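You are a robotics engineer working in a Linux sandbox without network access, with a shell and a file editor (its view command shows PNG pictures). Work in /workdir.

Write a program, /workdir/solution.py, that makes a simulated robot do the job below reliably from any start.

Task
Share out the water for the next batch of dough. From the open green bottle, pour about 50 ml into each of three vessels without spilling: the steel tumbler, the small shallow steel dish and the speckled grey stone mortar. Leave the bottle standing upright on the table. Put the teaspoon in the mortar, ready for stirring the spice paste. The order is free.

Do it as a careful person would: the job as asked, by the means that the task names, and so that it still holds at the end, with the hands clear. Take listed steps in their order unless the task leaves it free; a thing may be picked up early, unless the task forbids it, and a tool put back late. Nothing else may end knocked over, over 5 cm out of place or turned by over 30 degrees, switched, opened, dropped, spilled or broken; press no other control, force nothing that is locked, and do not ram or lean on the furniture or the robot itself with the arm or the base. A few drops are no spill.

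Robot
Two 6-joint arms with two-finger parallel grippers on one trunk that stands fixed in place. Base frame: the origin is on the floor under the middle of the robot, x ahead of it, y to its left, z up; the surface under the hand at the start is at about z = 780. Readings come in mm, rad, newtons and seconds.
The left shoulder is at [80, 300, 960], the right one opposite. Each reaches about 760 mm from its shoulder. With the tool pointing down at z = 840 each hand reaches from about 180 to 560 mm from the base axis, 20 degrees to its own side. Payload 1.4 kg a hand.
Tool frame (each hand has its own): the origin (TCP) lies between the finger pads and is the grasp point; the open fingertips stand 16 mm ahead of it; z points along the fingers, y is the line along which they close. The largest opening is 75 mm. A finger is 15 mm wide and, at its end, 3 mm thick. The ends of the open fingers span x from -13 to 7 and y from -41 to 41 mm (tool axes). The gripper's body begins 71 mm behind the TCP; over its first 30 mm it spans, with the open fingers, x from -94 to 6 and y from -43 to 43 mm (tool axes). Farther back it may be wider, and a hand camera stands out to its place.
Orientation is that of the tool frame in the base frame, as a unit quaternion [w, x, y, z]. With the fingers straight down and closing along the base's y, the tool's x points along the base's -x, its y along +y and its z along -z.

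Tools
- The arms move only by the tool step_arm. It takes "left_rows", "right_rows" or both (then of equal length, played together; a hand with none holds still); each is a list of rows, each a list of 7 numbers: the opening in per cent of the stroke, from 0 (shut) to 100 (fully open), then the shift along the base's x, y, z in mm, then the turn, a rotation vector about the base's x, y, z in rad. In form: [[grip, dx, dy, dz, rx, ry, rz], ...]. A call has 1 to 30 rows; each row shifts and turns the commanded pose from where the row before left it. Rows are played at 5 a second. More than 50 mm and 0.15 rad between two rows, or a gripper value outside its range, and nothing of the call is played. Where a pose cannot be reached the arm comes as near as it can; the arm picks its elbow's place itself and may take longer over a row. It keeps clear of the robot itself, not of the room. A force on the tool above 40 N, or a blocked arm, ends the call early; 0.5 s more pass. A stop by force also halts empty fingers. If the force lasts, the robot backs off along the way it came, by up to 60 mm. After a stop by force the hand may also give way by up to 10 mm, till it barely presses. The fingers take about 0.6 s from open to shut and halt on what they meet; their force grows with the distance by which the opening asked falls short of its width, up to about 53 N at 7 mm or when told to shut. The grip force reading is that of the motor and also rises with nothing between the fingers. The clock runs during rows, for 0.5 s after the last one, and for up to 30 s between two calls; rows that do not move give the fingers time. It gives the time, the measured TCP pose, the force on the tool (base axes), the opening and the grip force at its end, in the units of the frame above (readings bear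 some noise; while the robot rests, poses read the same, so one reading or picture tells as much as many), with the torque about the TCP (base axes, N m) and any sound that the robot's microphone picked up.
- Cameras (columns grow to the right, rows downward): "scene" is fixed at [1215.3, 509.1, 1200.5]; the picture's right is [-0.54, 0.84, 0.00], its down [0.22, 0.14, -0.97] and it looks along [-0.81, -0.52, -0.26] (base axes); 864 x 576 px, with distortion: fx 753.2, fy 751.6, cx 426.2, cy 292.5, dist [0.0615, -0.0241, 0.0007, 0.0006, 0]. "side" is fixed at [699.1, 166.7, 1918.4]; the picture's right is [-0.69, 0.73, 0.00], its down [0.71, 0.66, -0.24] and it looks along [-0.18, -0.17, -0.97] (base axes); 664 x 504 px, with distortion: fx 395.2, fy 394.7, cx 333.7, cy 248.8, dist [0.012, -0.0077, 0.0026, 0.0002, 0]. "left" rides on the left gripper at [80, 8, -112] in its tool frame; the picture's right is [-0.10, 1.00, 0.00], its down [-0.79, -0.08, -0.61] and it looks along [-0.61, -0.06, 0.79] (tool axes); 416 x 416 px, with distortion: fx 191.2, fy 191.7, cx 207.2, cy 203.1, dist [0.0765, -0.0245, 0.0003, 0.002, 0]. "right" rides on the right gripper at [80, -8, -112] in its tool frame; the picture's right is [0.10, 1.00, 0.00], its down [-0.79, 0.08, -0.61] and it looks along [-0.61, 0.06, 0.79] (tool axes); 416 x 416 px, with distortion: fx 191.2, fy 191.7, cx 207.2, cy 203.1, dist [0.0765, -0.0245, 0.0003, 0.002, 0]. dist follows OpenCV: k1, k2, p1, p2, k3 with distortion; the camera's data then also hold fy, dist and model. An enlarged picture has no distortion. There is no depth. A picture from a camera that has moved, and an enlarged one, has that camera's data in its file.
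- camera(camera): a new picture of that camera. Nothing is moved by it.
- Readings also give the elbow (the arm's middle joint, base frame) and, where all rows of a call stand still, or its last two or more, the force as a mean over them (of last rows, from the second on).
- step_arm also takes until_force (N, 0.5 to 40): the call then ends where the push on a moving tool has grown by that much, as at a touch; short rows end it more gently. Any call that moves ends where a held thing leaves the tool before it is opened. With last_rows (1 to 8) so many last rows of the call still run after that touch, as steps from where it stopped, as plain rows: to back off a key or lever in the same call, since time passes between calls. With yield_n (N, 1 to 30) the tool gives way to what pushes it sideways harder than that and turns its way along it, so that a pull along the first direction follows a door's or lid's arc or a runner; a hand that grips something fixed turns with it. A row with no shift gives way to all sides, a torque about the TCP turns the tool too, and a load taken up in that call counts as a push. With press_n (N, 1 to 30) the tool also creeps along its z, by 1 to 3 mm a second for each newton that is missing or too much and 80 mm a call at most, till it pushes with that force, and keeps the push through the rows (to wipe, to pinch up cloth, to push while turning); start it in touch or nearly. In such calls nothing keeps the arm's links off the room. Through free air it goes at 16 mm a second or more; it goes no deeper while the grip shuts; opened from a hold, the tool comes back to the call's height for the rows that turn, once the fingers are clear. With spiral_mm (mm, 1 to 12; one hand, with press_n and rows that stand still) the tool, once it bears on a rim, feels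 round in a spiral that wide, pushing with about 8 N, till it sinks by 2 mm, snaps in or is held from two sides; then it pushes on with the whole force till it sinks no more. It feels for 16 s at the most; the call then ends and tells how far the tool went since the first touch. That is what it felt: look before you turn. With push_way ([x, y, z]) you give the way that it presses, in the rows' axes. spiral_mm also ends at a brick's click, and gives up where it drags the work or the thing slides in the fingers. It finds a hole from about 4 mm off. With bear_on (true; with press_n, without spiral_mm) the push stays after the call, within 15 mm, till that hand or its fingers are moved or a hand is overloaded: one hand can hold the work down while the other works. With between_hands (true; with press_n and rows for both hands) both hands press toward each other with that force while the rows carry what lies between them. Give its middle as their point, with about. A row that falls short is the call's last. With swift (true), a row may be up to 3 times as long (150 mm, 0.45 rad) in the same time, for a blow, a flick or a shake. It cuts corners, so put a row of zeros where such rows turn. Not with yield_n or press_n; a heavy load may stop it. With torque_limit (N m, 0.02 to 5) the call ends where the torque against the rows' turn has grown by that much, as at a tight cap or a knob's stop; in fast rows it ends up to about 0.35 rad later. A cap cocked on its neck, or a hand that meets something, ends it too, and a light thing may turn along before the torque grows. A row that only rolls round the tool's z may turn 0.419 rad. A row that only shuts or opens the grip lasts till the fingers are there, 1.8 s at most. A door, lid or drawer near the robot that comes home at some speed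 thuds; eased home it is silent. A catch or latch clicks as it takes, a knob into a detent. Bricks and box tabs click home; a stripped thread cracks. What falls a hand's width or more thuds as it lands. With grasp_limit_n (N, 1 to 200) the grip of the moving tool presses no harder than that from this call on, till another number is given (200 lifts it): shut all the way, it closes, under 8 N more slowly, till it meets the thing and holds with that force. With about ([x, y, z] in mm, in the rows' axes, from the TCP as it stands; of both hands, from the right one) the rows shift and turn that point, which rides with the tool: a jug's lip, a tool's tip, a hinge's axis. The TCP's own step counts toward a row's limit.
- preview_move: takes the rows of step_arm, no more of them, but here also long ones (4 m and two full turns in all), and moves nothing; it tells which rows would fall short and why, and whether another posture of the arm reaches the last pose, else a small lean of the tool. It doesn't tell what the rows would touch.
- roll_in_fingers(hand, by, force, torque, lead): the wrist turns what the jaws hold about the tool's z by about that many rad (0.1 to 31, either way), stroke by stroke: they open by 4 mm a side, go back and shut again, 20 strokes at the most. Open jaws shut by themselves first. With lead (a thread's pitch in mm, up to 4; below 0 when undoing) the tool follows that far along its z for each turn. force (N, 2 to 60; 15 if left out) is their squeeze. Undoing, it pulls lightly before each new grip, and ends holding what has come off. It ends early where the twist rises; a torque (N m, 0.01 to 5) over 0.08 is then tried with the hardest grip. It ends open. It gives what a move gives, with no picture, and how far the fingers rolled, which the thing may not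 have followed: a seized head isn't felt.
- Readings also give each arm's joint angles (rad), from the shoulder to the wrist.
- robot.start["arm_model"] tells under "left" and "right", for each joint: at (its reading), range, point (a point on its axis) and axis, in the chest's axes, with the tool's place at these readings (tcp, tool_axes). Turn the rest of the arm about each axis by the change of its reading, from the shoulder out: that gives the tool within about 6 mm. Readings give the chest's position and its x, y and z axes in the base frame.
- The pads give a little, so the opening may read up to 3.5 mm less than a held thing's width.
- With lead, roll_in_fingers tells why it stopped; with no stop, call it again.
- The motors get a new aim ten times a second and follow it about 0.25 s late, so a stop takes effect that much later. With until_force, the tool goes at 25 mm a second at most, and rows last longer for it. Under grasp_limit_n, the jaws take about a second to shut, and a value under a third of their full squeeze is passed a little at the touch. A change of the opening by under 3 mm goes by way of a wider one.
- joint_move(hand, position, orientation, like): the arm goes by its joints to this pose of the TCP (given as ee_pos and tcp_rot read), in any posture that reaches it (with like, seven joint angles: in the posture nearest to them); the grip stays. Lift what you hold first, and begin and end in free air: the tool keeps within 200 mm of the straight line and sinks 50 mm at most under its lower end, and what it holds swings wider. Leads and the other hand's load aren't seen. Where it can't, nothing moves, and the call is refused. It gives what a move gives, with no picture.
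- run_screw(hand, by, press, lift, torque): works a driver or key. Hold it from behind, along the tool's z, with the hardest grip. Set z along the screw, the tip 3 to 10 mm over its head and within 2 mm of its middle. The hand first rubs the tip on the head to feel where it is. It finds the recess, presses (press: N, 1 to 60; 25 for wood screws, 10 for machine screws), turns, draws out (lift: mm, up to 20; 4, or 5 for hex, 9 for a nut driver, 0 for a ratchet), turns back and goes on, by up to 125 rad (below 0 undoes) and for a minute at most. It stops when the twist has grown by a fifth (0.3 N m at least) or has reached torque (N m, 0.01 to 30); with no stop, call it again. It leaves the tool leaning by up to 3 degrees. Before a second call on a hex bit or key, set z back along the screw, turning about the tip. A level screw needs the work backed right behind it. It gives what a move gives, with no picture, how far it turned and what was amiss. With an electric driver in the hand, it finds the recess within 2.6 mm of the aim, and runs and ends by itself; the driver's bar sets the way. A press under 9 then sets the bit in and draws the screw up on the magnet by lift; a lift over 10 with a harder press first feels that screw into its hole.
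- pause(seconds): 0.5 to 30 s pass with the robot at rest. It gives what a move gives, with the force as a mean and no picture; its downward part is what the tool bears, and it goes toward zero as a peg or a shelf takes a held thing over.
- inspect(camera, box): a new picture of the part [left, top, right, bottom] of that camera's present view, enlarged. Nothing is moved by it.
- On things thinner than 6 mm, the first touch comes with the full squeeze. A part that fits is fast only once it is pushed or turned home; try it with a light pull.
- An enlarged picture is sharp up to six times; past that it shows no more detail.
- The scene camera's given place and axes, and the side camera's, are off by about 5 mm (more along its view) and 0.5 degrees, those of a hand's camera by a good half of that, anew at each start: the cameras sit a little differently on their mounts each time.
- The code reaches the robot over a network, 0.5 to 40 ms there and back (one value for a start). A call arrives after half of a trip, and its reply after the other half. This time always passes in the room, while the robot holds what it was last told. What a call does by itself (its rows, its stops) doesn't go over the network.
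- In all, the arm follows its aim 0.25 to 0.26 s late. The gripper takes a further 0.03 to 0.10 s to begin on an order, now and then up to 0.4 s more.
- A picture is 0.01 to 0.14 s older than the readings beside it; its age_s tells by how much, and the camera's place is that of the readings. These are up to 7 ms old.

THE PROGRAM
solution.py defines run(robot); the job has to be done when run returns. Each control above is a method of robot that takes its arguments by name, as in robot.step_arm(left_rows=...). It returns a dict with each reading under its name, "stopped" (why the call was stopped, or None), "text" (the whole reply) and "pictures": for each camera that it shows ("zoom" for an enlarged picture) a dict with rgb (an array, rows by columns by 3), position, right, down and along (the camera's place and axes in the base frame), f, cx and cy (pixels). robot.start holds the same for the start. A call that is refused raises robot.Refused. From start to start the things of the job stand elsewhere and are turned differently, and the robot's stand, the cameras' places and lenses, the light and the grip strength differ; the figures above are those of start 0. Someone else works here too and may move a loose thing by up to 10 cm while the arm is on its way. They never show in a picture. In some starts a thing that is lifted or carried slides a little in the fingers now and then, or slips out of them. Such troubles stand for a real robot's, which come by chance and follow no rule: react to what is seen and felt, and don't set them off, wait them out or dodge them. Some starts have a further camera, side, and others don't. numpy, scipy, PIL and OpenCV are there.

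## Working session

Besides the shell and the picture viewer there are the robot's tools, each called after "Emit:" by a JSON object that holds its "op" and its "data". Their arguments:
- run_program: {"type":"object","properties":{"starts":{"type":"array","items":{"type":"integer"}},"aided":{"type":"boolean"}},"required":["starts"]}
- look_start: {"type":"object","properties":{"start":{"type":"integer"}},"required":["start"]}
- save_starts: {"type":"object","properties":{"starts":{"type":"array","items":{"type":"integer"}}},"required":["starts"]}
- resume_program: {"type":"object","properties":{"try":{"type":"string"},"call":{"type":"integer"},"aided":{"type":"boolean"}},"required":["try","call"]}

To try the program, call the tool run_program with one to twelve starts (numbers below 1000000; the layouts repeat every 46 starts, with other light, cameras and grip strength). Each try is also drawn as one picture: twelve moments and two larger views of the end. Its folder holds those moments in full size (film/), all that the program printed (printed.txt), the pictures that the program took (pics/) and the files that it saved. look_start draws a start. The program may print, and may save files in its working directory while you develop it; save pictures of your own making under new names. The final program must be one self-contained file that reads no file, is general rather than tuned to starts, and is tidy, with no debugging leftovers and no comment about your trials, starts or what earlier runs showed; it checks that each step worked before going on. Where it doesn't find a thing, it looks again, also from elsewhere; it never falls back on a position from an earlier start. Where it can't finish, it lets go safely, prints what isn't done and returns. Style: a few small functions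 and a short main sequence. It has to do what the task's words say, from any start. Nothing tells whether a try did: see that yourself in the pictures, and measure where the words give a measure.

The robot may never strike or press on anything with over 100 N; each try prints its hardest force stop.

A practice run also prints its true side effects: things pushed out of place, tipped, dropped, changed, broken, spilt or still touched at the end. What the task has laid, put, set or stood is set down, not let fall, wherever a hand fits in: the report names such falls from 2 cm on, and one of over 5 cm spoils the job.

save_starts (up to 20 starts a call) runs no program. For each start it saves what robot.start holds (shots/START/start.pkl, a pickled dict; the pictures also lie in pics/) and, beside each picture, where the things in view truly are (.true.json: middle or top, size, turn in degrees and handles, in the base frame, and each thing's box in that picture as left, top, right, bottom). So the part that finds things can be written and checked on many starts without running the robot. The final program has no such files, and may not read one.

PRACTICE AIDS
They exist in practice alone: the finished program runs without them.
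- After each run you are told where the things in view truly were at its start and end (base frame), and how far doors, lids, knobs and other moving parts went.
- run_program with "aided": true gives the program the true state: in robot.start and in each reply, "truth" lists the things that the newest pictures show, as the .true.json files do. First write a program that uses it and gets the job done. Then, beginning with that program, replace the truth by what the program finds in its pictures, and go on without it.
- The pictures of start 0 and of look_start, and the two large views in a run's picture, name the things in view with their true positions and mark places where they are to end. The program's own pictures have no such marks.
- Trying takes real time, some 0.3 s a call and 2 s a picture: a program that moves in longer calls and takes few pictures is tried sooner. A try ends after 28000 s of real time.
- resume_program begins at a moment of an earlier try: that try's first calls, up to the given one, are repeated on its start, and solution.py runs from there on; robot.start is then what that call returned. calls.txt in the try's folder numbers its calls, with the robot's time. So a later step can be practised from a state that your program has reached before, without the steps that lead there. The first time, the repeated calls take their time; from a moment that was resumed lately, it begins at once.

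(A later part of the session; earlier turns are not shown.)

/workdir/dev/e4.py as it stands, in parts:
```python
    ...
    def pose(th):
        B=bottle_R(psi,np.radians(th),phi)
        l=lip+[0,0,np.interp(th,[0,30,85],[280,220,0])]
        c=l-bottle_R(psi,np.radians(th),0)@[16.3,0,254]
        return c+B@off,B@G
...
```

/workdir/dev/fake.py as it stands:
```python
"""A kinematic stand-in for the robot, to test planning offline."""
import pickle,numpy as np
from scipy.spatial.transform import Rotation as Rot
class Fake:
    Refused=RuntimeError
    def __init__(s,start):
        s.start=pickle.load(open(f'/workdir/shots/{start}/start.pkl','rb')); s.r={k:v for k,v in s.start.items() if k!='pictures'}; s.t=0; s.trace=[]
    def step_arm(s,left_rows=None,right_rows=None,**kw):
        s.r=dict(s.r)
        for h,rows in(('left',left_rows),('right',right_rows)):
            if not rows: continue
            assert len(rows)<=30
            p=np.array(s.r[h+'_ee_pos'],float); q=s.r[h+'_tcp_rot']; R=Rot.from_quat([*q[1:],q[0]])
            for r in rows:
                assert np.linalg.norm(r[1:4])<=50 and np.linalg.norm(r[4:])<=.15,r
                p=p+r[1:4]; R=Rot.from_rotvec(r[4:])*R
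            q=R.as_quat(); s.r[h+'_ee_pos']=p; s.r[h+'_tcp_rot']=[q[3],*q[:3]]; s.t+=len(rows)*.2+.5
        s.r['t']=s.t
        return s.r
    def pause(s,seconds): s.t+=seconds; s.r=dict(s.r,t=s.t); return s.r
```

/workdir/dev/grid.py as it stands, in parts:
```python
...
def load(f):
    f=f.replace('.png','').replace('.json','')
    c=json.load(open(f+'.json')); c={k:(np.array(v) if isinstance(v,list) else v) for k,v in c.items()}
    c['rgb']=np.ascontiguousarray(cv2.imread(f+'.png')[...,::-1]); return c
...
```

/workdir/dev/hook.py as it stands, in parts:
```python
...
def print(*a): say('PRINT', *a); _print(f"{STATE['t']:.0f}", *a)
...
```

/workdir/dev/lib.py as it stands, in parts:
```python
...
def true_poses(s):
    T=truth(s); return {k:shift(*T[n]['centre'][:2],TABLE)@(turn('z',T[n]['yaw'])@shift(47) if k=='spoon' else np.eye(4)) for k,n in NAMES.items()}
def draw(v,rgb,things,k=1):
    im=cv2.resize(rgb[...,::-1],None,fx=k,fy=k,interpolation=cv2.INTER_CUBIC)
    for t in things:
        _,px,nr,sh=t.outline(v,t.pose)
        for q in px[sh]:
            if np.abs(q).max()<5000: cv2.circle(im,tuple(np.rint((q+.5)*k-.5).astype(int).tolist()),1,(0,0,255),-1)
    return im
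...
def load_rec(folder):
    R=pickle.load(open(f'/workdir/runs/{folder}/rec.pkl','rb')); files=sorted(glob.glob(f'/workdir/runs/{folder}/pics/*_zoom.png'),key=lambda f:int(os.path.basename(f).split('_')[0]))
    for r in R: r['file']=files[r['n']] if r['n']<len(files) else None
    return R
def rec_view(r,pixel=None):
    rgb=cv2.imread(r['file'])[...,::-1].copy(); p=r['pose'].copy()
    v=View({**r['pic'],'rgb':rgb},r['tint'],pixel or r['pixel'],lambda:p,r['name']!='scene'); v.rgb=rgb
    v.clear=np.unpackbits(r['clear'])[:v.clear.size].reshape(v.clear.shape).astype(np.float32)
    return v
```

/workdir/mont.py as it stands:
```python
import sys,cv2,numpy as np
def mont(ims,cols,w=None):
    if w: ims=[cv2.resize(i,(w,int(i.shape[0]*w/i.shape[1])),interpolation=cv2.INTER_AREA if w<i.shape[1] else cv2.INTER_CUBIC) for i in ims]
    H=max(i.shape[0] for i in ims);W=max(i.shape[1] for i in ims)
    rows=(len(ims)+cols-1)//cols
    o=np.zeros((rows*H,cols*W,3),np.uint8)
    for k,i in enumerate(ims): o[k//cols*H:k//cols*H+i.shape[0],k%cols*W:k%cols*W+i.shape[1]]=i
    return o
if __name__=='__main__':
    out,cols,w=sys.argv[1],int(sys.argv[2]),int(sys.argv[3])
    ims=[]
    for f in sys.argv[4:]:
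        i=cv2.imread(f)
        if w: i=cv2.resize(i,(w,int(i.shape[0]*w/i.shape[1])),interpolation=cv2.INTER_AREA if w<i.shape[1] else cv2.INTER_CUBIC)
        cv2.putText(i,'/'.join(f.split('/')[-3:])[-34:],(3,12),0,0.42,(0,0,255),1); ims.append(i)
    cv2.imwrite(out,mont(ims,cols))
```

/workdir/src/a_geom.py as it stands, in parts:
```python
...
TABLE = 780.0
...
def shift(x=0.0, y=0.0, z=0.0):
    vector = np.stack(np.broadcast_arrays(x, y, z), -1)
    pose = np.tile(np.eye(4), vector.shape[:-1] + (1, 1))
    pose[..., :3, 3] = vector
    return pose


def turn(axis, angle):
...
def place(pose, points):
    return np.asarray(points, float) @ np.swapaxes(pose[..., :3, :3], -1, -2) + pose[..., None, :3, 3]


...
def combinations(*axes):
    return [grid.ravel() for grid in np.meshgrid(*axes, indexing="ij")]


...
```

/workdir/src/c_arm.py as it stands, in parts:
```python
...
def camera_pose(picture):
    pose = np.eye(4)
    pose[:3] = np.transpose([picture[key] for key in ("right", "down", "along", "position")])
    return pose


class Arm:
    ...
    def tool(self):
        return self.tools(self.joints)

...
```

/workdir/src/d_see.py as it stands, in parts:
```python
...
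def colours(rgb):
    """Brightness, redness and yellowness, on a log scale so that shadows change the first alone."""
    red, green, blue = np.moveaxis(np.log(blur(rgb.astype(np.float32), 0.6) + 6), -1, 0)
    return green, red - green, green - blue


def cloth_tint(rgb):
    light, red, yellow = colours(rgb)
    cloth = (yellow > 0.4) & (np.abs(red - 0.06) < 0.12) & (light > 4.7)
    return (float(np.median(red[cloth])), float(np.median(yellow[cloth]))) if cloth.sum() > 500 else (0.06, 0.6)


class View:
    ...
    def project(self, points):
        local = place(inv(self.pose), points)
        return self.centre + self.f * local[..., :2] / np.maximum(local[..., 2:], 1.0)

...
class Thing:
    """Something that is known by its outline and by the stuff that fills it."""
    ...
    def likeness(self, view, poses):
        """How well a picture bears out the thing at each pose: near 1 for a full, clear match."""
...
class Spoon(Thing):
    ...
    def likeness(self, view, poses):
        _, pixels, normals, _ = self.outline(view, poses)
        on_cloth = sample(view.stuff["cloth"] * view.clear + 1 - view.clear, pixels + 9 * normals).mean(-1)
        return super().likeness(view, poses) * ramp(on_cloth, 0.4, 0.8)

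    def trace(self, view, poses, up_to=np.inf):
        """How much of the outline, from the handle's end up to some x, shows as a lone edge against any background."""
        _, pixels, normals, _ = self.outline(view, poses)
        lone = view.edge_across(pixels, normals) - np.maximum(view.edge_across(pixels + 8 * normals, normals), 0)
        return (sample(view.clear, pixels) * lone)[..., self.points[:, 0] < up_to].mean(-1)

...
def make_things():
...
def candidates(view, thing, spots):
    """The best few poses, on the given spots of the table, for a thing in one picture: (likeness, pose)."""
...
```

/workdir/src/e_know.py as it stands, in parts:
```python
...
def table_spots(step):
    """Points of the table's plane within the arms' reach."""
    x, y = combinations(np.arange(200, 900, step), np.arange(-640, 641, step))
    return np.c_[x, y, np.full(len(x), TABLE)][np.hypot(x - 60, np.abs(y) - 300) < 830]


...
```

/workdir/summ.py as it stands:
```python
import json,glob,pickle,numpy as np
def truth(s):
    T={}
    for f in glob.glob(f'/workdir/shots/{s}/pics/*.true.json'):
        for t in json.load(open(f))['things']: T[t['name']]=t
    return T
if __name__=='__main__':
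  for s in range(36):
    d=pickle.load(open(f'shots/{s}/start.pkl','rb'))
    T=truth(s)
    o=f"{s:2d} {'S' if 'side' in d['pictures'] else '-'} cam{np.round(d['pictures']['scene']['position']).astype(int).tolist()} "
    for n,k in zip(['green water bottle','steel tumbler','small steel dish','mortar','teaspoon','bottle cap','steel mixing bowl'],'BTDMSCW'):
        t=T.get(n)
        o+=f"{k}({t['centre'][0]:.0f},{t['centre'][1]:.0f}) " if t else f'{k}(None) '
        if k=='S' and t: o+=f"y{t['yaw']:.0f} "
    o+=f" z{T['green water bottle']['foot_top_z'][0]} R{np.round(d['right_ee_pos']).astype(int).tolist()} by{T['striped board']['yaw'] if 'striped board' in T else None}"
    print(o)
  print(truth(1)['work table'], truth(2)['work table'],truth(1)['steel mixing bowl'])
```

View /workdir/v/m.png

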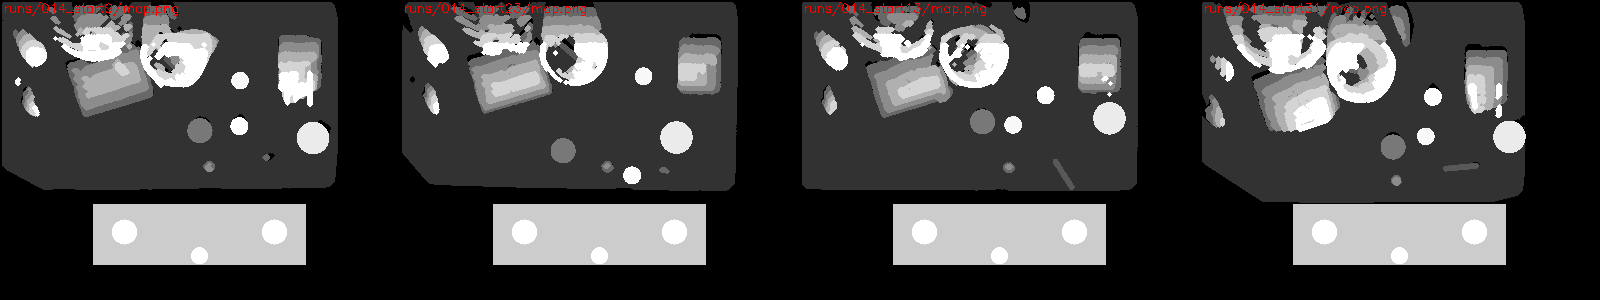

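```bash
cd /workdir && cat > dev/t_sp1.py <<'EOF'
from lib import *
T=make_things(); sp=T['spoon']
for run in sys.argv[1:]:
    R=[r for r in load_rec(run) if 'look_round' in r['by']][:9]
    s=int(run.split('start')[1]); P=true_poses(s%46)['spoon']
    tiles=[]
    for r in R:
        v=rec_view(r)
        x,y,a=combinations(range(-30,31,2),range(-30,31,2),range(-8,9,4))
        poses=P@shift(x,y)@turn('z',a)
        L=sp.likeness(v,poses); Lt=Thing.likeness(sp,v,poses); k=Lt.argmax(); tr=sp.trace(v,poses)
        c=v.project(place(poses[k],[(-47,0,7)]))[0]; d=norm(v.pose[:3,3]-P[:3,3]); h=v.f*100/d
        spots=table_spots(6); C=candidates(v,sp,spots)
        print(run,r['name'],f'like {L.max():.2f} raw {Lt.max():.2f} trace {tr.max():.2f}',[(round(a,2),int(norm(p[:3,3]-P[:3,3]))) for a,p in C])
        if 0<c[0]<v.rgb.shape[1] and 0<c[1]<v.rgb.shape[0]:
            t=cv2.getRectSubPix(np.ascontiguousarray(v.rgb[...,::-1]),(int(2*h),int(2*h)),tuple(map(float,c))); t2=cv2.getRectSubPix(v.stuff['steel'].astype(np.float32),(int(2*h),int(2*h)),tuple(map(float,c)))
            tiles.append(np.vstack([cv2.resize(t,(200,200),interpolation=cv2.INTER_CUBIC),cv2.resize(np.dstack([t2*255]*3).astype(np.uint8),(200,200))]))
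    cv2.imwrite(f'/tmp/sp_{s}.png',np.hstack(tiles+[np.zeros((400,200,3),np.uint8)]*(9-len(tiles))))
cv2.imwrite('/workdir/v/m.png',np.vstack([cv2.imread(f'/tmp/sp_{int(r.split("start")[1])}.png') for r in sys.argv[1:]]))
EOF
python3 dev/t_sp1.py 014_start9 014_start23 014_start13 014_start31
```

```text
014_start9 right like 0.23 raw 0.56 trace 0.31 [(np.float64(0.3), 527), (np.float64(0.3), 555), (np.float64(0.28), 509), (np.float64(0.24), 454)]
014_start9 right like 0.22 raw 0.80 trace 0.54 [(np.float64(0.26), 732), (np.float64(0.25), 739), (np.float64(0.19), 539), (np.float64(0.18), 815)]
014_start9 right like 0.00 raw 0.01 trace 0.02 [(np.float64(0.18), 93), (np.float64(0.15), 117)]
014_start9 right like 0.35 raw 0.35 trace 0.16 [(np.float64(0.26), 300), (np.float64(0.23), 459), (np.float64(0.2), 507), (np.float64(0.18), 346)]
014_start9 left like 0.00 raw 0.00 trace 0.00 [(np.float64(0.46), 520), (np.float64(0.39), 588), (np.float64(0.39), 505), (np.float64(0.16), 388)]
014_start9 left like 0.08 raw 0.28 trace 0.24 [(np.float64(0.32), 573), (np.float64(0.33), 602), (np.float64(0.33), 535), (np.float64(0.27), 408)]
014_start9 left like 0.05 raw 0.13 trace 0.26 [(np.float64(0.24), 351), (np.float64(0.22), 253), (np.float64(0.17), 286)]
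014_start9 left like 0.00 raw 0.00 trace 0.00 [(np.float64(0.51), 495), (np.float64(0.45), 467), (np.float64(0.48), 743), (np.float64(0.17), 835)]
014_start9 scene like 0.23 raw 0.23 trace 0.39 [(np.float64(0.39), 478), (np.float64(0.37), 484), (np.float64(0.31), 456), (np.float64(0.26), 744)]
014_start23 right like 0.00 raw 0.00 trace 0.00 [(np.float64(0.26), 678), (np.float64(0.25), 673), (np.float64(0.23), 449), (np.float64(0.22), 714)]
014_start23 right like 0.00 raw 0.35 trace 0.18 [(np.float64(0.19), 419)]
014_start23 right like -0.00 raw 0.46 trace 0.17 [(np.float64(0.24), 36), (np.float64(0.19), 514)]
014_start23 right like 0.42 raw 0.42 trace 0.32 [(np.float64(0.25), 382), (np.float64(0.24), 77), (np.float64(0.18), 423), (np.float64(0.16), 237)]
014_start23 left like 0.00 raw 0.00 trace 0.00 [(np.float64(0.55), 949), (np.float64(0.47), 934), (np.float64(0.45), 523), (np.float64(0.21), 387)]
014_start23 left like 0.04 raw 0.04 trace 0.00 [(np.float64(0.5), 544), (np.float64(0.59), 923), (np.float64(0.38), 623), (np.float64(0.31), 410)]
014_start23 left like 0.05 raw 0.14 trace 0.22 [(np.float64(0.22), 310), (np.float64(0.18), 386), (np.float64(0.16), 297)]
014_start23 left like 0.00 raw 0.00 trace 0.00 [(np.float64(0.68), 963), (np.float64(0.63), 517), (np.float64(0.58), 947), (np.float64(0.27), 468)]
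014_start23 scene like 0.34 raw 0.35 trace 0.32 [(np.float64(0.35), 10), (np.float64(0.22), 754), (np.float64(0.25), 324), (np.float64(0.23), 373)]
014_start13 right like 0.00 raw 0.00 trace 0.00 [(np.float64(0.27), 479), (np.float64(0.26), 490), (np.float64(0.21), 462), (np.float64(0.21), 328)]
014_start13 right like 0.01 raw 0.34 trace 0.17 [(np.float64(0.22), 531), (np.float64(0.2), 477)]
014_start13 right like 0.07 raw 0.50 trace 0.23 [(np.float64(0.16), 83), (np.float64(0.19), 18)]
014_start13 right like 0.56 raw 0.56 trace 0.21 [(np.float64(0.34), 307), (np.float64(0.36), 472), (np.float64(0.21), 515)]
014_start13 left like 0.00 raw 0.00 trace 0.00 [(np.float64(0.39), 536), (np.float64(0.36), 551), (np.float64(0.36), 625), (np.float64(0.26), 288)]
014_start13 left like 0.26 raw 0.31 trace 0.24 [(np.float64(0.54), 933), (np.float64(0.32), 560), (np.float64(0.31), 282), (np.float64(0.26), 618)]
014_start13 left like 0.04 raw 0.08 trace 0.06 [(np.float64(0.16), 250)]
014_start13 left like 0.00 raw 0.00 trace 0.00 [(np.float64(0.64), 888), (np.float64(0.58), 902), (np.float64(0.43), 495), (np.float64(0.53), 752)]
014_start13 scene like 0.47 raw 0.47 trace 0.27 [(np.float64(0.48), 6), (np.float64(0.28), 744), (np.float64(0.25), 714), (np.float64(0.19), 671)]
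014_start31 right like 0.00 raw 0.00 trace 0.00 [(np.float64(0.28), 620), (np.float64(0.25), 629), (np.float64(0.23), 462), (np.float64(0.23), 453)]
014_start31 right like 0.02 raw 0.04 trace 0.04 [(np.float64(0.27), 638), (np.float64(0.22), 429), (np.float64(0.22), 416), (np.float64(0.2), 695)]
014_start31 right like 0.33 raw 0.65 trace 0.33 [(np.float64(0.17), 282), (np.float64(0.18), 228)]
014_start31 right like 0.10 raw 0.10 trace 0.09 [(np.float64(0.38), 278), (np.float64(0.35), 314), (np.float64(0.34), 463), (np.float64(0.19), 305)]
014_start31 left like 0.00 raw 0.00 trace 0.00 [(np.float64(0.27), 624), (np.float64(0.25), 643), (np.float64(0.26), 721), (np.float64(0.16), 937)]
014_start31 left like 0.54 raw 0.54 trace 0.32 [(np.float64(0.57), 19), (np.float64(0.22), 731), (np.float64(0.22), 640)]
014_start31 left like 0.11 raw 0.35 trace 0.28 [(np.float64(0.24), 193), (np.float64(0.23), 319), (np.float64(0.25), 267), (np.float64(0.18), 259)]
014_start31 left like 0.00 raw 0.00 trace 0.00 [(np.float64(0.57), 964), (np.float64(0.42), 820), (np.float64(0.41), 545), (np.float64(0.36), 799)]
014_start31 scene like 0.00 raw 0.49 trace 0.43 [(np.float64(0.4), 653), (np.float64(0.38), 658), (np.float64(0.41), 598)]
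```

View /workdir/v/m.png

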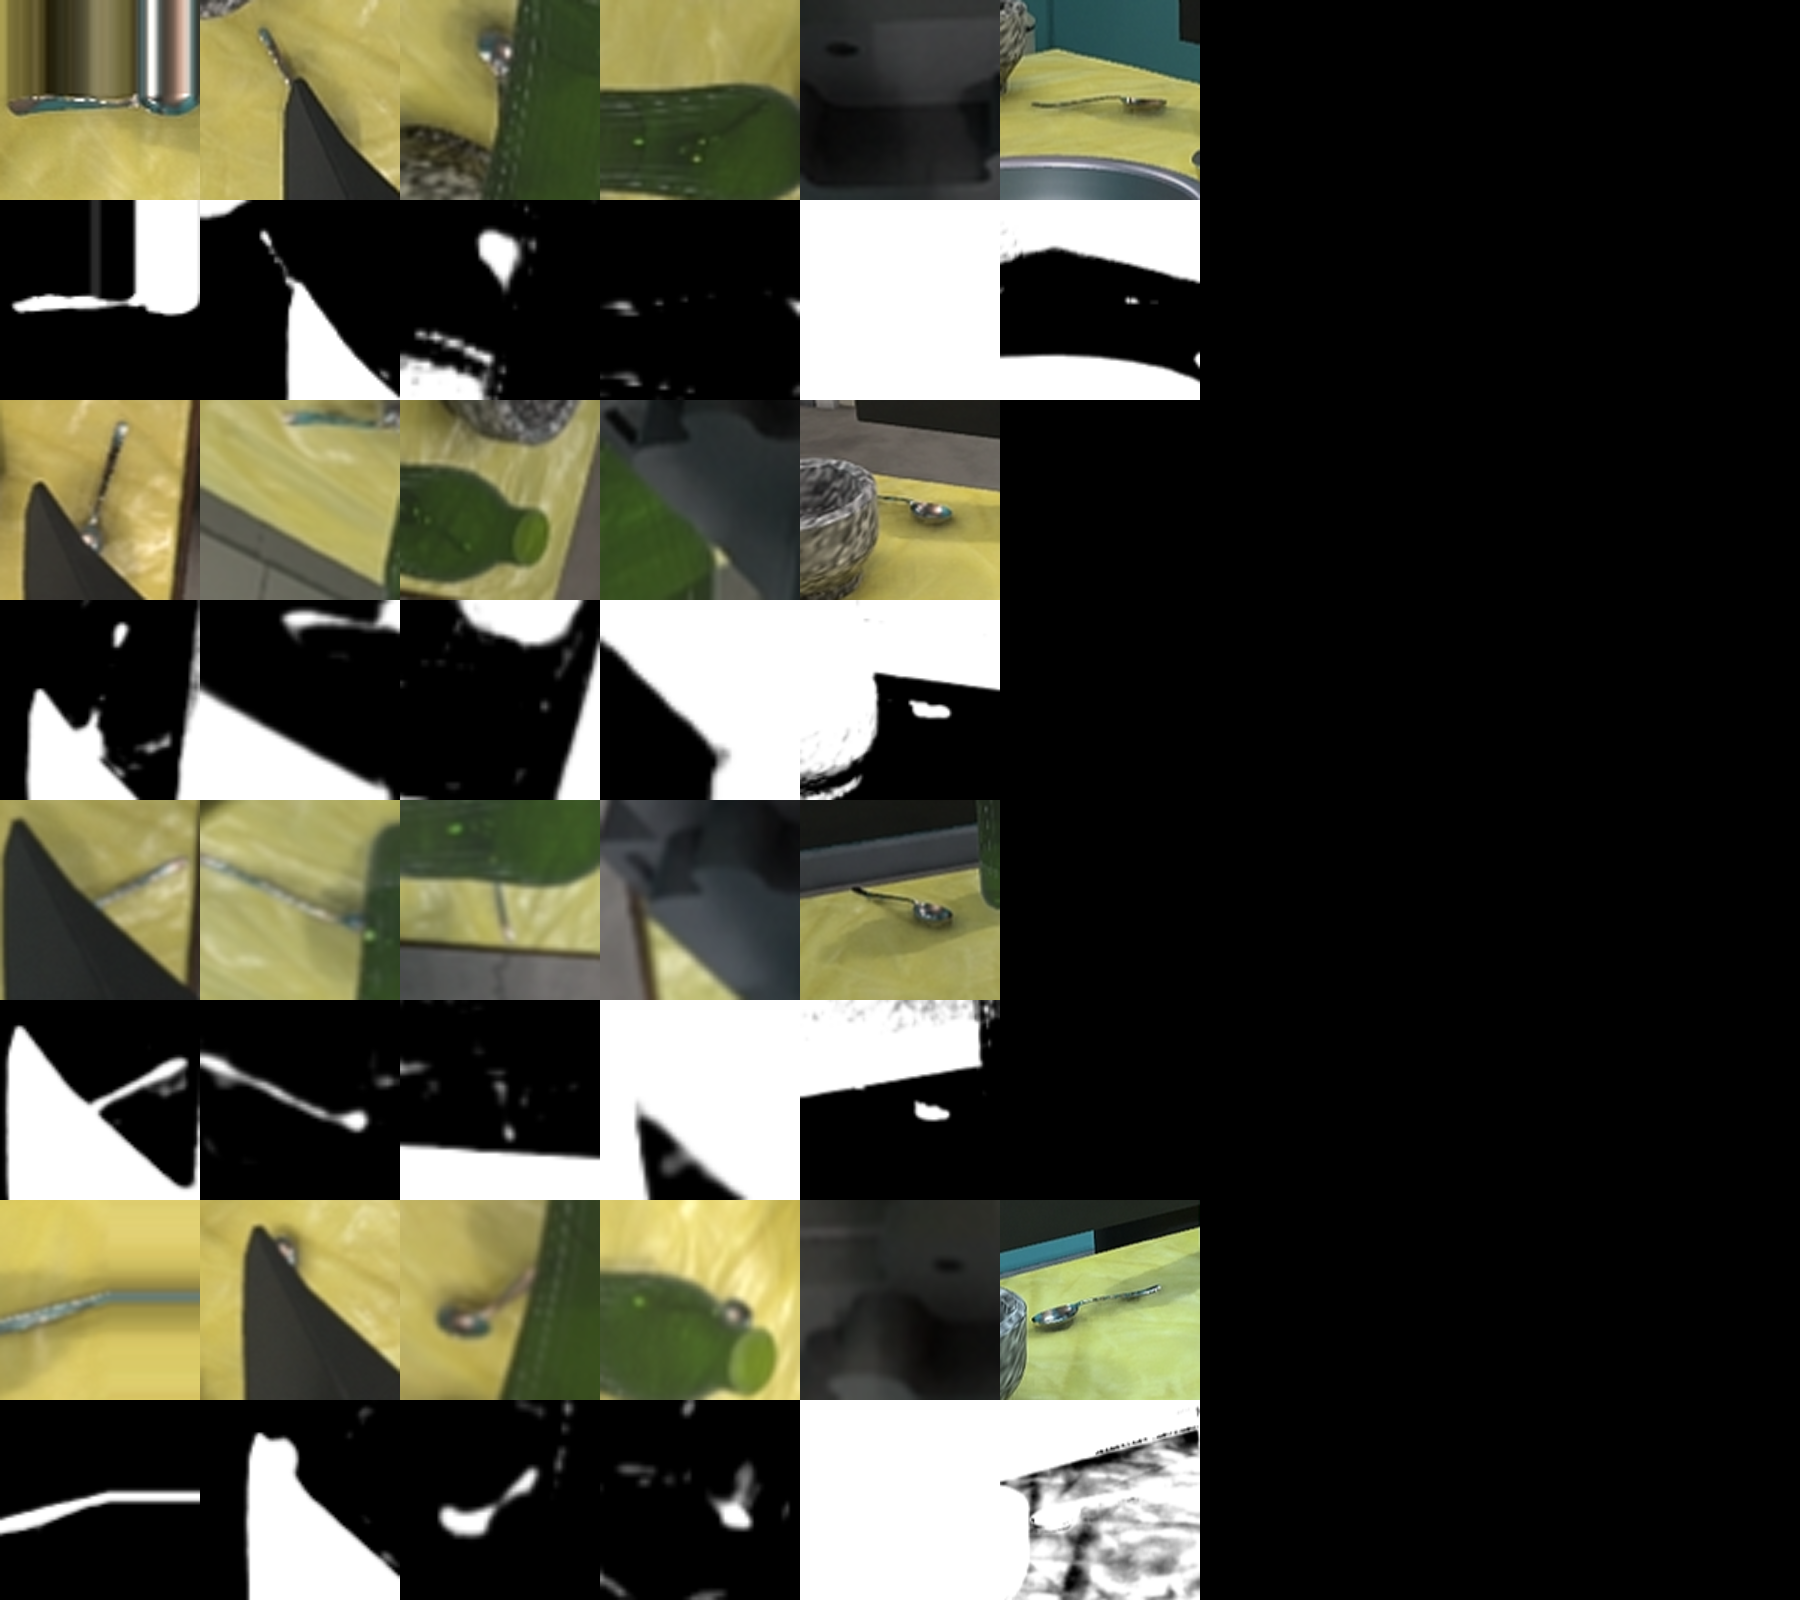

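```bash
cd /workdir && ls shots | wc -l && cat > dev/t_tint.py <<'EOF'
from lib import *
import os
rows=[]
for d in sorted(os.listdir('/workdir/shots'),key=int):
    S=pickle.load(open(f'/workdir/shots/{d}/start.pkl','rb'))
    out=[]
    for n in ('scene','left','right'):
        p=S['pictures'][n]; l,r,y=colours(p['rgb'])
        x,yy=combinations(range(300,700,8),range(-450,450,8)); loc=place(inv(camera_pose(p)),np.c_[x,yy,x*0+TABLE]); loc=loc[loc[:,2]>20]
        px=np.rint([p['cx'],p['cy']]+p['f']*loc[:,:2]/loc[:,2:]).astype(int); px=px[((px>=0)&(px<l.shape[::-1])).all(1)]
        L,R_,Y=(a[px[:,1],px[:,0]] for a in (l,r,y)); k=(Y>0.25)&(L>4.3)&(R_>-.25)
        t=cloth_tint(p['rgb']); out.append((t[0],np.median(R_[k]),t[1],np.median(Y[k]),np.median(L[k])))
    out=np.array(out); rows.append(out)
    if np.abs(out[:,0]-out[:,1]).max()>.03 or np.abs(out[:,2]-out[:,3]).max()>.08: print(d,out.ravel())
rows=np.array(rows); print(len(rows)); print(np.percentile(rows[:,0],[0,5,50,95,100],axis=0)); print(np.percentile(rows[:,1:].reshape(-1,5),[0,5,50,95,100],axis=0))
EOF
python3 dev/t_tint.py; cat > dev/t_sp2.py <<'EOF'
from lib import *
T=make_things(); sp=T['spoon']; ims=[]
for run,ks in (('014_start23',(1,3,5,7)),('014_start31',(0,2,7,8))):
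    R=[r for r in load_rec(run) if 'look_round' in r['by']][:9]
    for k in ks:
        v=rec_view(R[k]); ts=[]
        for a,p in candidates(v,sp,table_spots(6)):
            t=copy(sp); t.pose=p; ts.append(t)
        im=draw(v,v.rgb,ts); ims.append(cv2.resize(im,(480,480*im.shape[0]//im.shape[1]),interpolation=cv2.INTER_AREA)); ims[-1]=np.pad(ims[-1],((0,480-ims[-1].shape[0]),(0,0),(0,0))); print(v.rgb.shape,R[k]['tint'])
cv2.imwrite('/workdir/v/m.png',np.vstack([np.hstack(ims[:4]),np.hstack(ims[4:])]))
EOF
python3 dev/t_sp2.py
```

```text
36
1 [0.1  0.1  0.63 0.65 4.97 0.09 0.09 0.63 0.64 5.01 0.09 0.05 0.62 0.61 4.6 ]
17 [0.07 0.07 0.6  0.56 5.22 0.06 0.06 0.59 0.58 4.99 0.01 0.02 0.51 0.43 5.41]
19 [ 0.07  0.07  0.52  0.5   5.27 -0.05 -0.09  0.53  0.51  5.19  0.01  0.    0.52  0.54  5.21]
31 [-0.02 -0.11  0.82  0.45  5.32  0.07  0.07  0.65  0.65  5.08  0.08  0.07  0.62  0.64  5.11]
36
[[-0.04 -0.11  0.5   0.45  4.97]
 [-0.   -0.01  0.52  0.48  5.  ]
 [ 0.05  0.05  0.59  0.58  5.15]
 [ 0.1   0.1   0.66  0.66  5.3 ]
 [ 0.11  0.11  0.82  0.69  5.36]]
[[-0.05 -0.09  0.51  0.43  4.6 ]
 [ 0.01  0.01  0.53  0.52  4.98]
 [ 0.06  0.06  0.59  0.59  5.14]
 [ 0.1   0.1   0.65  0.65  5.29]
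 [ 0.15  0.15  0.66  0.68  5.41]]
(416, 416, 3) (0.10221195220947266, 0.5985555648803711)
(416, 416, 3) (0.10221195220947266, 0.5985555648803711)
(416, 416, 3) (0.05640053749084473, 0.5731251239776611)
(416, 416, 3) (0.05640053749084473, 0.5731251239776611)
(416, 416, 3) (0.07518815994262695, 0.6209676265716553)
(416, 416, 3) (0.07518815994262695, 0.6209676265716553)
(416, 416, 3) (0.07247757911682129, 0.6458413600921631)
(576, 864, 3) (-0.017375469207763672, 0.8242955207824707)
```

View /workdir/v/m.png

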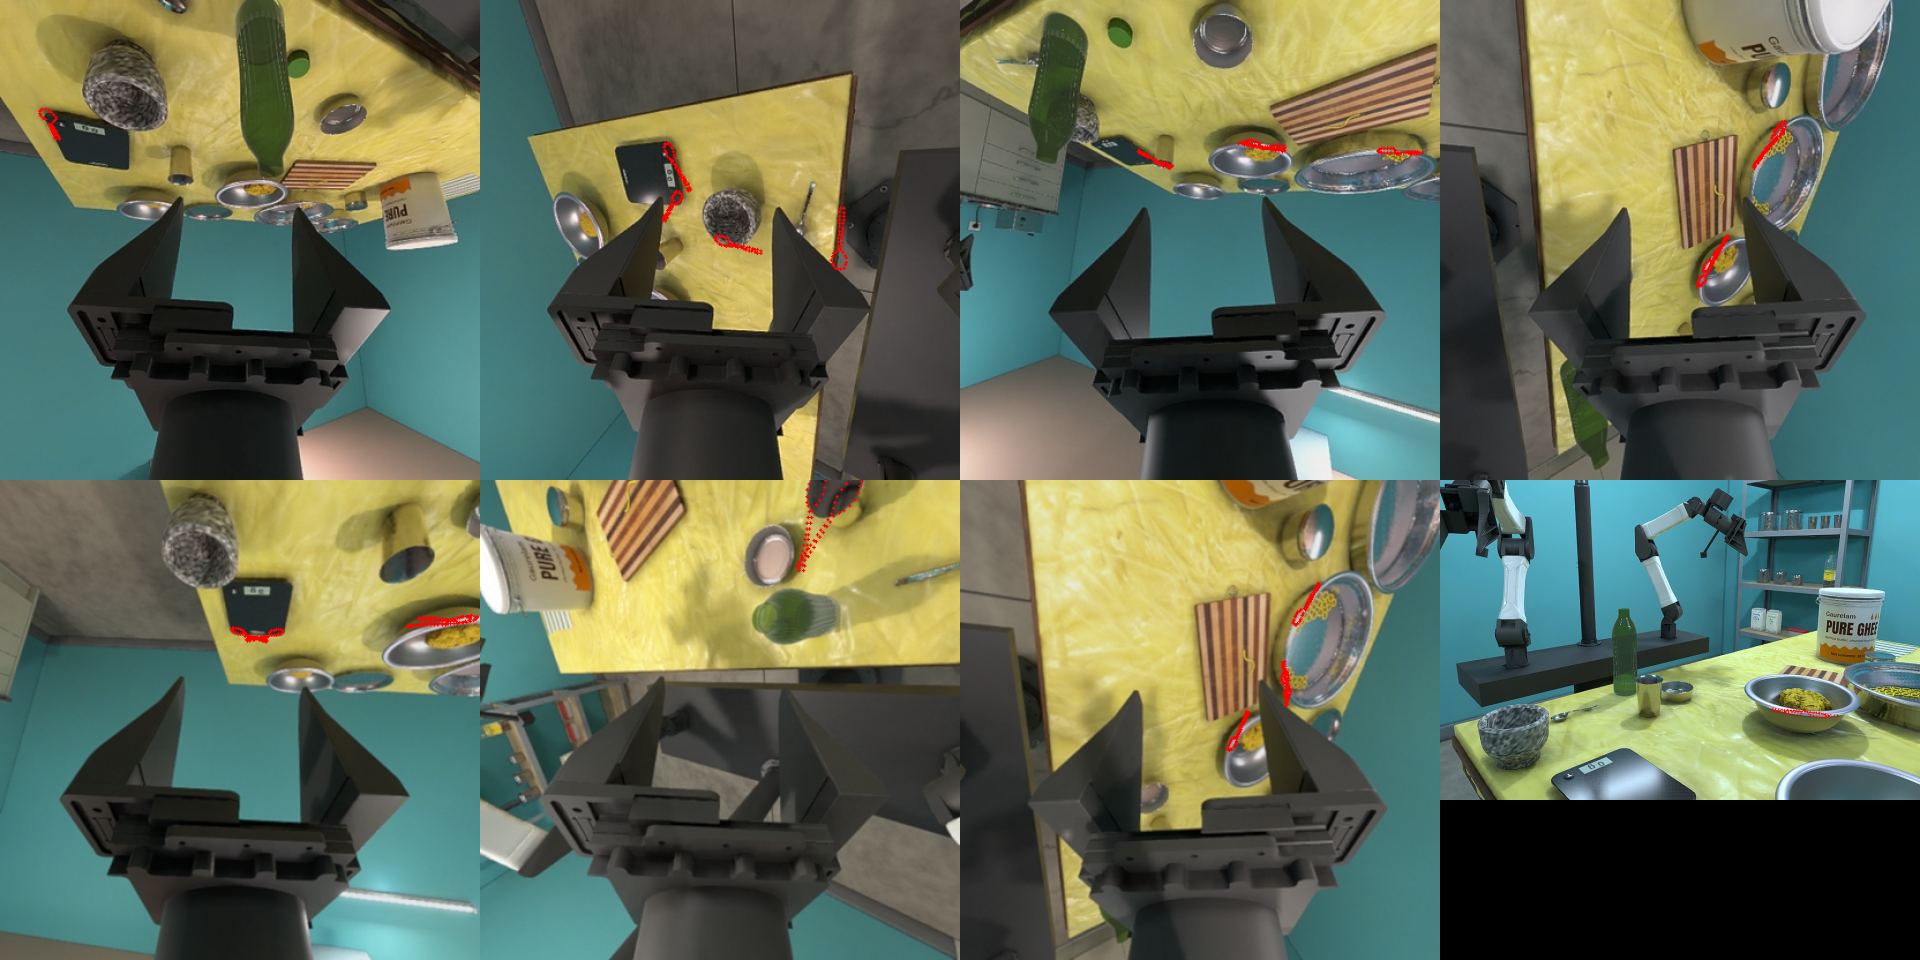

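```bash
cd /workdir && ls runs/014_start13 | head; grep -n "" runs/014_start13/calls.txt | sed -n '380,470p' | grep -v inspect | cut -c1-260 | awk -F'[ ]' '1' | head -40; echo; grep -B12 -A3 "PRINT tumbler" runs/014_start4/log.txt | cut -c1-200 | head -60
```

```text
calls.txt
film
film.png
log.txt
map.png
pics
printed.txt
rec.pkl
solution.py
380:380 524.5 s step_arm
383:383 531.8 s step_arm

183   slid by [-0.8  0.3] -0.1 score [282. 291.]
183 grip bottle [ 464.9 -594.5  952.2] tilt 94.07 slide [-3.9  1.9] 1.6 true [464.0, -600.0, 952.0] yaw -175.0 tilt 94 z [894.0, 1011.0] | 
187 TIP mortar right want 93.59 reached 94.07 spin -90 head 90 h 65 call 149
195   settle r [ 541.7  -90.1 1097.1] err(tool) [ 1.1 -0.6  0.9] [ 0.   0.1 -0.3] bias [ 0.3 -1.4 -1.  -1.9  0.4 -0. ]
195   slid by [ 4.6 -4.9] -1.4 score [238. 313.]
195 grip bottle [ 532.8  -92.4 1112.4] tilt 2.79 slide [-0.1 -5.6] -1.3 true [540.0, -96.0, 1111.0] yaw 164.0 tilt 3 z [982.0, 1240.0] | 
195   level None 34.25
195   level left 34.5
195 GAUGE 128.7 eq tilt 93.75 call 157
206   settle r [ 606.4 -299.2 1030.4] err(tool) [-2.4 -2.4 -1. ] [ 0.3 -0.4  0.8] bias [ 0.2 -0.  -1.2 -1.   0.6 -1.3]
208   settle r [ 603.3 -302.2  976.9] err(tool) [-1.7 -2.2 -0.5] [0.2 0.  0.5] bias [ 0.1  0.2 -0.3 -0.3  0.6 -0.7]
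208   slid by [8.7 1.3] 1.5 score [191. 206.]
211 PRINT tumbler: the bottle is not to be seen in the hand
212     waited 71.87
215   jaws l 100 75.0 [ 507.    -0.4 1079.3] err(tool) [ 4.7 -3.2  3.5] [0.6 0.3 0.1] bias [0. 0. 0. 0. 0. 0.] call 170
217   settle r [ 605.  -300.9 1020.7] err(tool) [2.8 6.  0.2] [-0.3  0.3 -0.5] bias [ 0.1 -1.2 -0.7  0.2  0.4 -0.4]
220   settle r [ 601.7 -303.4  973.4] err(tool) [ 0.8  1.  -0.3] [ 0.2  0.1 -0.4] bias [ 0.1  0.2 -0.3 -0.3  0.3 -0.9]
220   slid by [-0.3  0.5] 1.6 score [194. 204.]
223 PRINT tumbler: the bottle is not to be seen in the hand
224     waited 71.88
226   jaws l 100 75.0 [ 506.7   -0.4 1079.4] err(tool) [ 4.6 -3.4  3.3] [0.5 0.2 0.1] bias [0. 0. 0. 0. 0. 0.] call 182
229   settle r [ 606.4 -301.  1021.1] err(tool) [1.6 5.9 1. ] [-0.4  0.2 -0.7] bias [ 0.  -1.  -0.9  0.4  0.1 -0.4]
232   settle r [ 602.6 -302.9  974.4] err(tool) [-0.4  0.1 -0.2] [-0.1 -0.1 -0. ] bias [ 0.1  0.3 -0.2 -1.4  0.1 -1.7]
232   slid by [ 0.6 -0.2] 1.0 score [195. 204.]
234 PRINT tumbler: the bottle is not to be seen in the hand
236     waited 71.85
238   jaws l 100 75.0 [ 503.     1.6 1075.8] err(tool) [ 6.3 -3.4  3.6] [ 0.6  0.6 -0.4] bias [0. 0. 0. 0. 0. 0.] call 195
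240   settle r [ 606.3 -300.6 1021.7] err(tool) [1.3 5.4 0.5] [-0.1 -0.  -0.4] bias [ 0.1 -1.  -0.5 -0.7  0.2 -1. ]
242   settle r [ 602.1 -303.8  976.4] err(tool) [ 0.2 -2.   0.2] [ 0.  -0.1  0.3] bias [ 0.2 -0.2  0.3 -1.   0.5 -1. ]
242   slid by [3.9 1.1] 8.6 score [156. 210.]
245 PRINT tumbler: the bottle is not to be seen in the hand
246     waited 71.14
248   jaws l 100 75.0 [ 502.7    1.4 1076.1] err(tool) [ 5.9 -3.6  3.4] [ 0.7  0.7 -0.2] bias [0. 0. 0. 0. 0. 0.] call 206
252   settle r [ 603.8 -301.5 1019.8] err(tool) [4.3 6.4 0.1] [-0.2  0.3 -1. ] bias [ 0.2 -1.2 -0.8  0.2  0.3 -0.8]
```

```bash
cd /workdir && sed -n '332,341p' runs/014_start13/calls.txt; cat > dev/t_show.py <<'EOF'
from lib import *
run,t0,t1=sys.argv[1],float(sys.argv[2]),float(sys.argv[3]); T=make_things(); ims=[]
for r in load_rec(run):
    if t0<=r['t']<=t1:
        v=rec_view(r); ts=[]
        for n,p in r['things'].items():
            held=[(tool@(b if n=='bottle' else s)) for tool,b,s in r['tools'].values() if n in('bottle','spoon') and (b if n=='bottle' else s) is not None]
            if held or p is not None: t=copy(T[n]); t.pose=held[0] if held else p; ts.append(t)
        im=draw(v,(v.rgb*(0.6+0.4*v.clear[...,None])).astype(np.uint8),ts); k=480/max(im.shape[:2]); im=cv2.resize(im,None,fx=k,fy=k,interpolation=cv2.INTER_AREA)
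        im=np.pad(im,((0,480-im.shape[0]),(0,480-im.shape[1]),(0,0))); cv2.putText(im,f"{r['t']:.0f} {r['name']} {r['by'][-2]}",(5,15),0,.5,(255,255,255)); ims.append(im)
ims+=[ims[0]*0]*(-len(ims)%3)
cv2.imwrite('/workdir/v/'+(sys.argv[4] if len(sys.argv)>4 else 'm')+'.png',np.vstack([np.hstack(ims[k:k+3]) for k in range(0,len(ims),3)]))
EOF
python3 dev/t_show.py 014_start4 207 221; python3 dev/t_show.py 014_start13 449 469 m2
```

```text
332 450.7 s inspect
333 453.5 s step_arm
334 454.6 s step_arm
335 455.9 s step_arm
336 456.7 s step_arm
337 457.4 s step_arm
338 458.5 s pause
339 460.0 s step_arm
340 462.1 s step_arm
341 463.2 s pause
```

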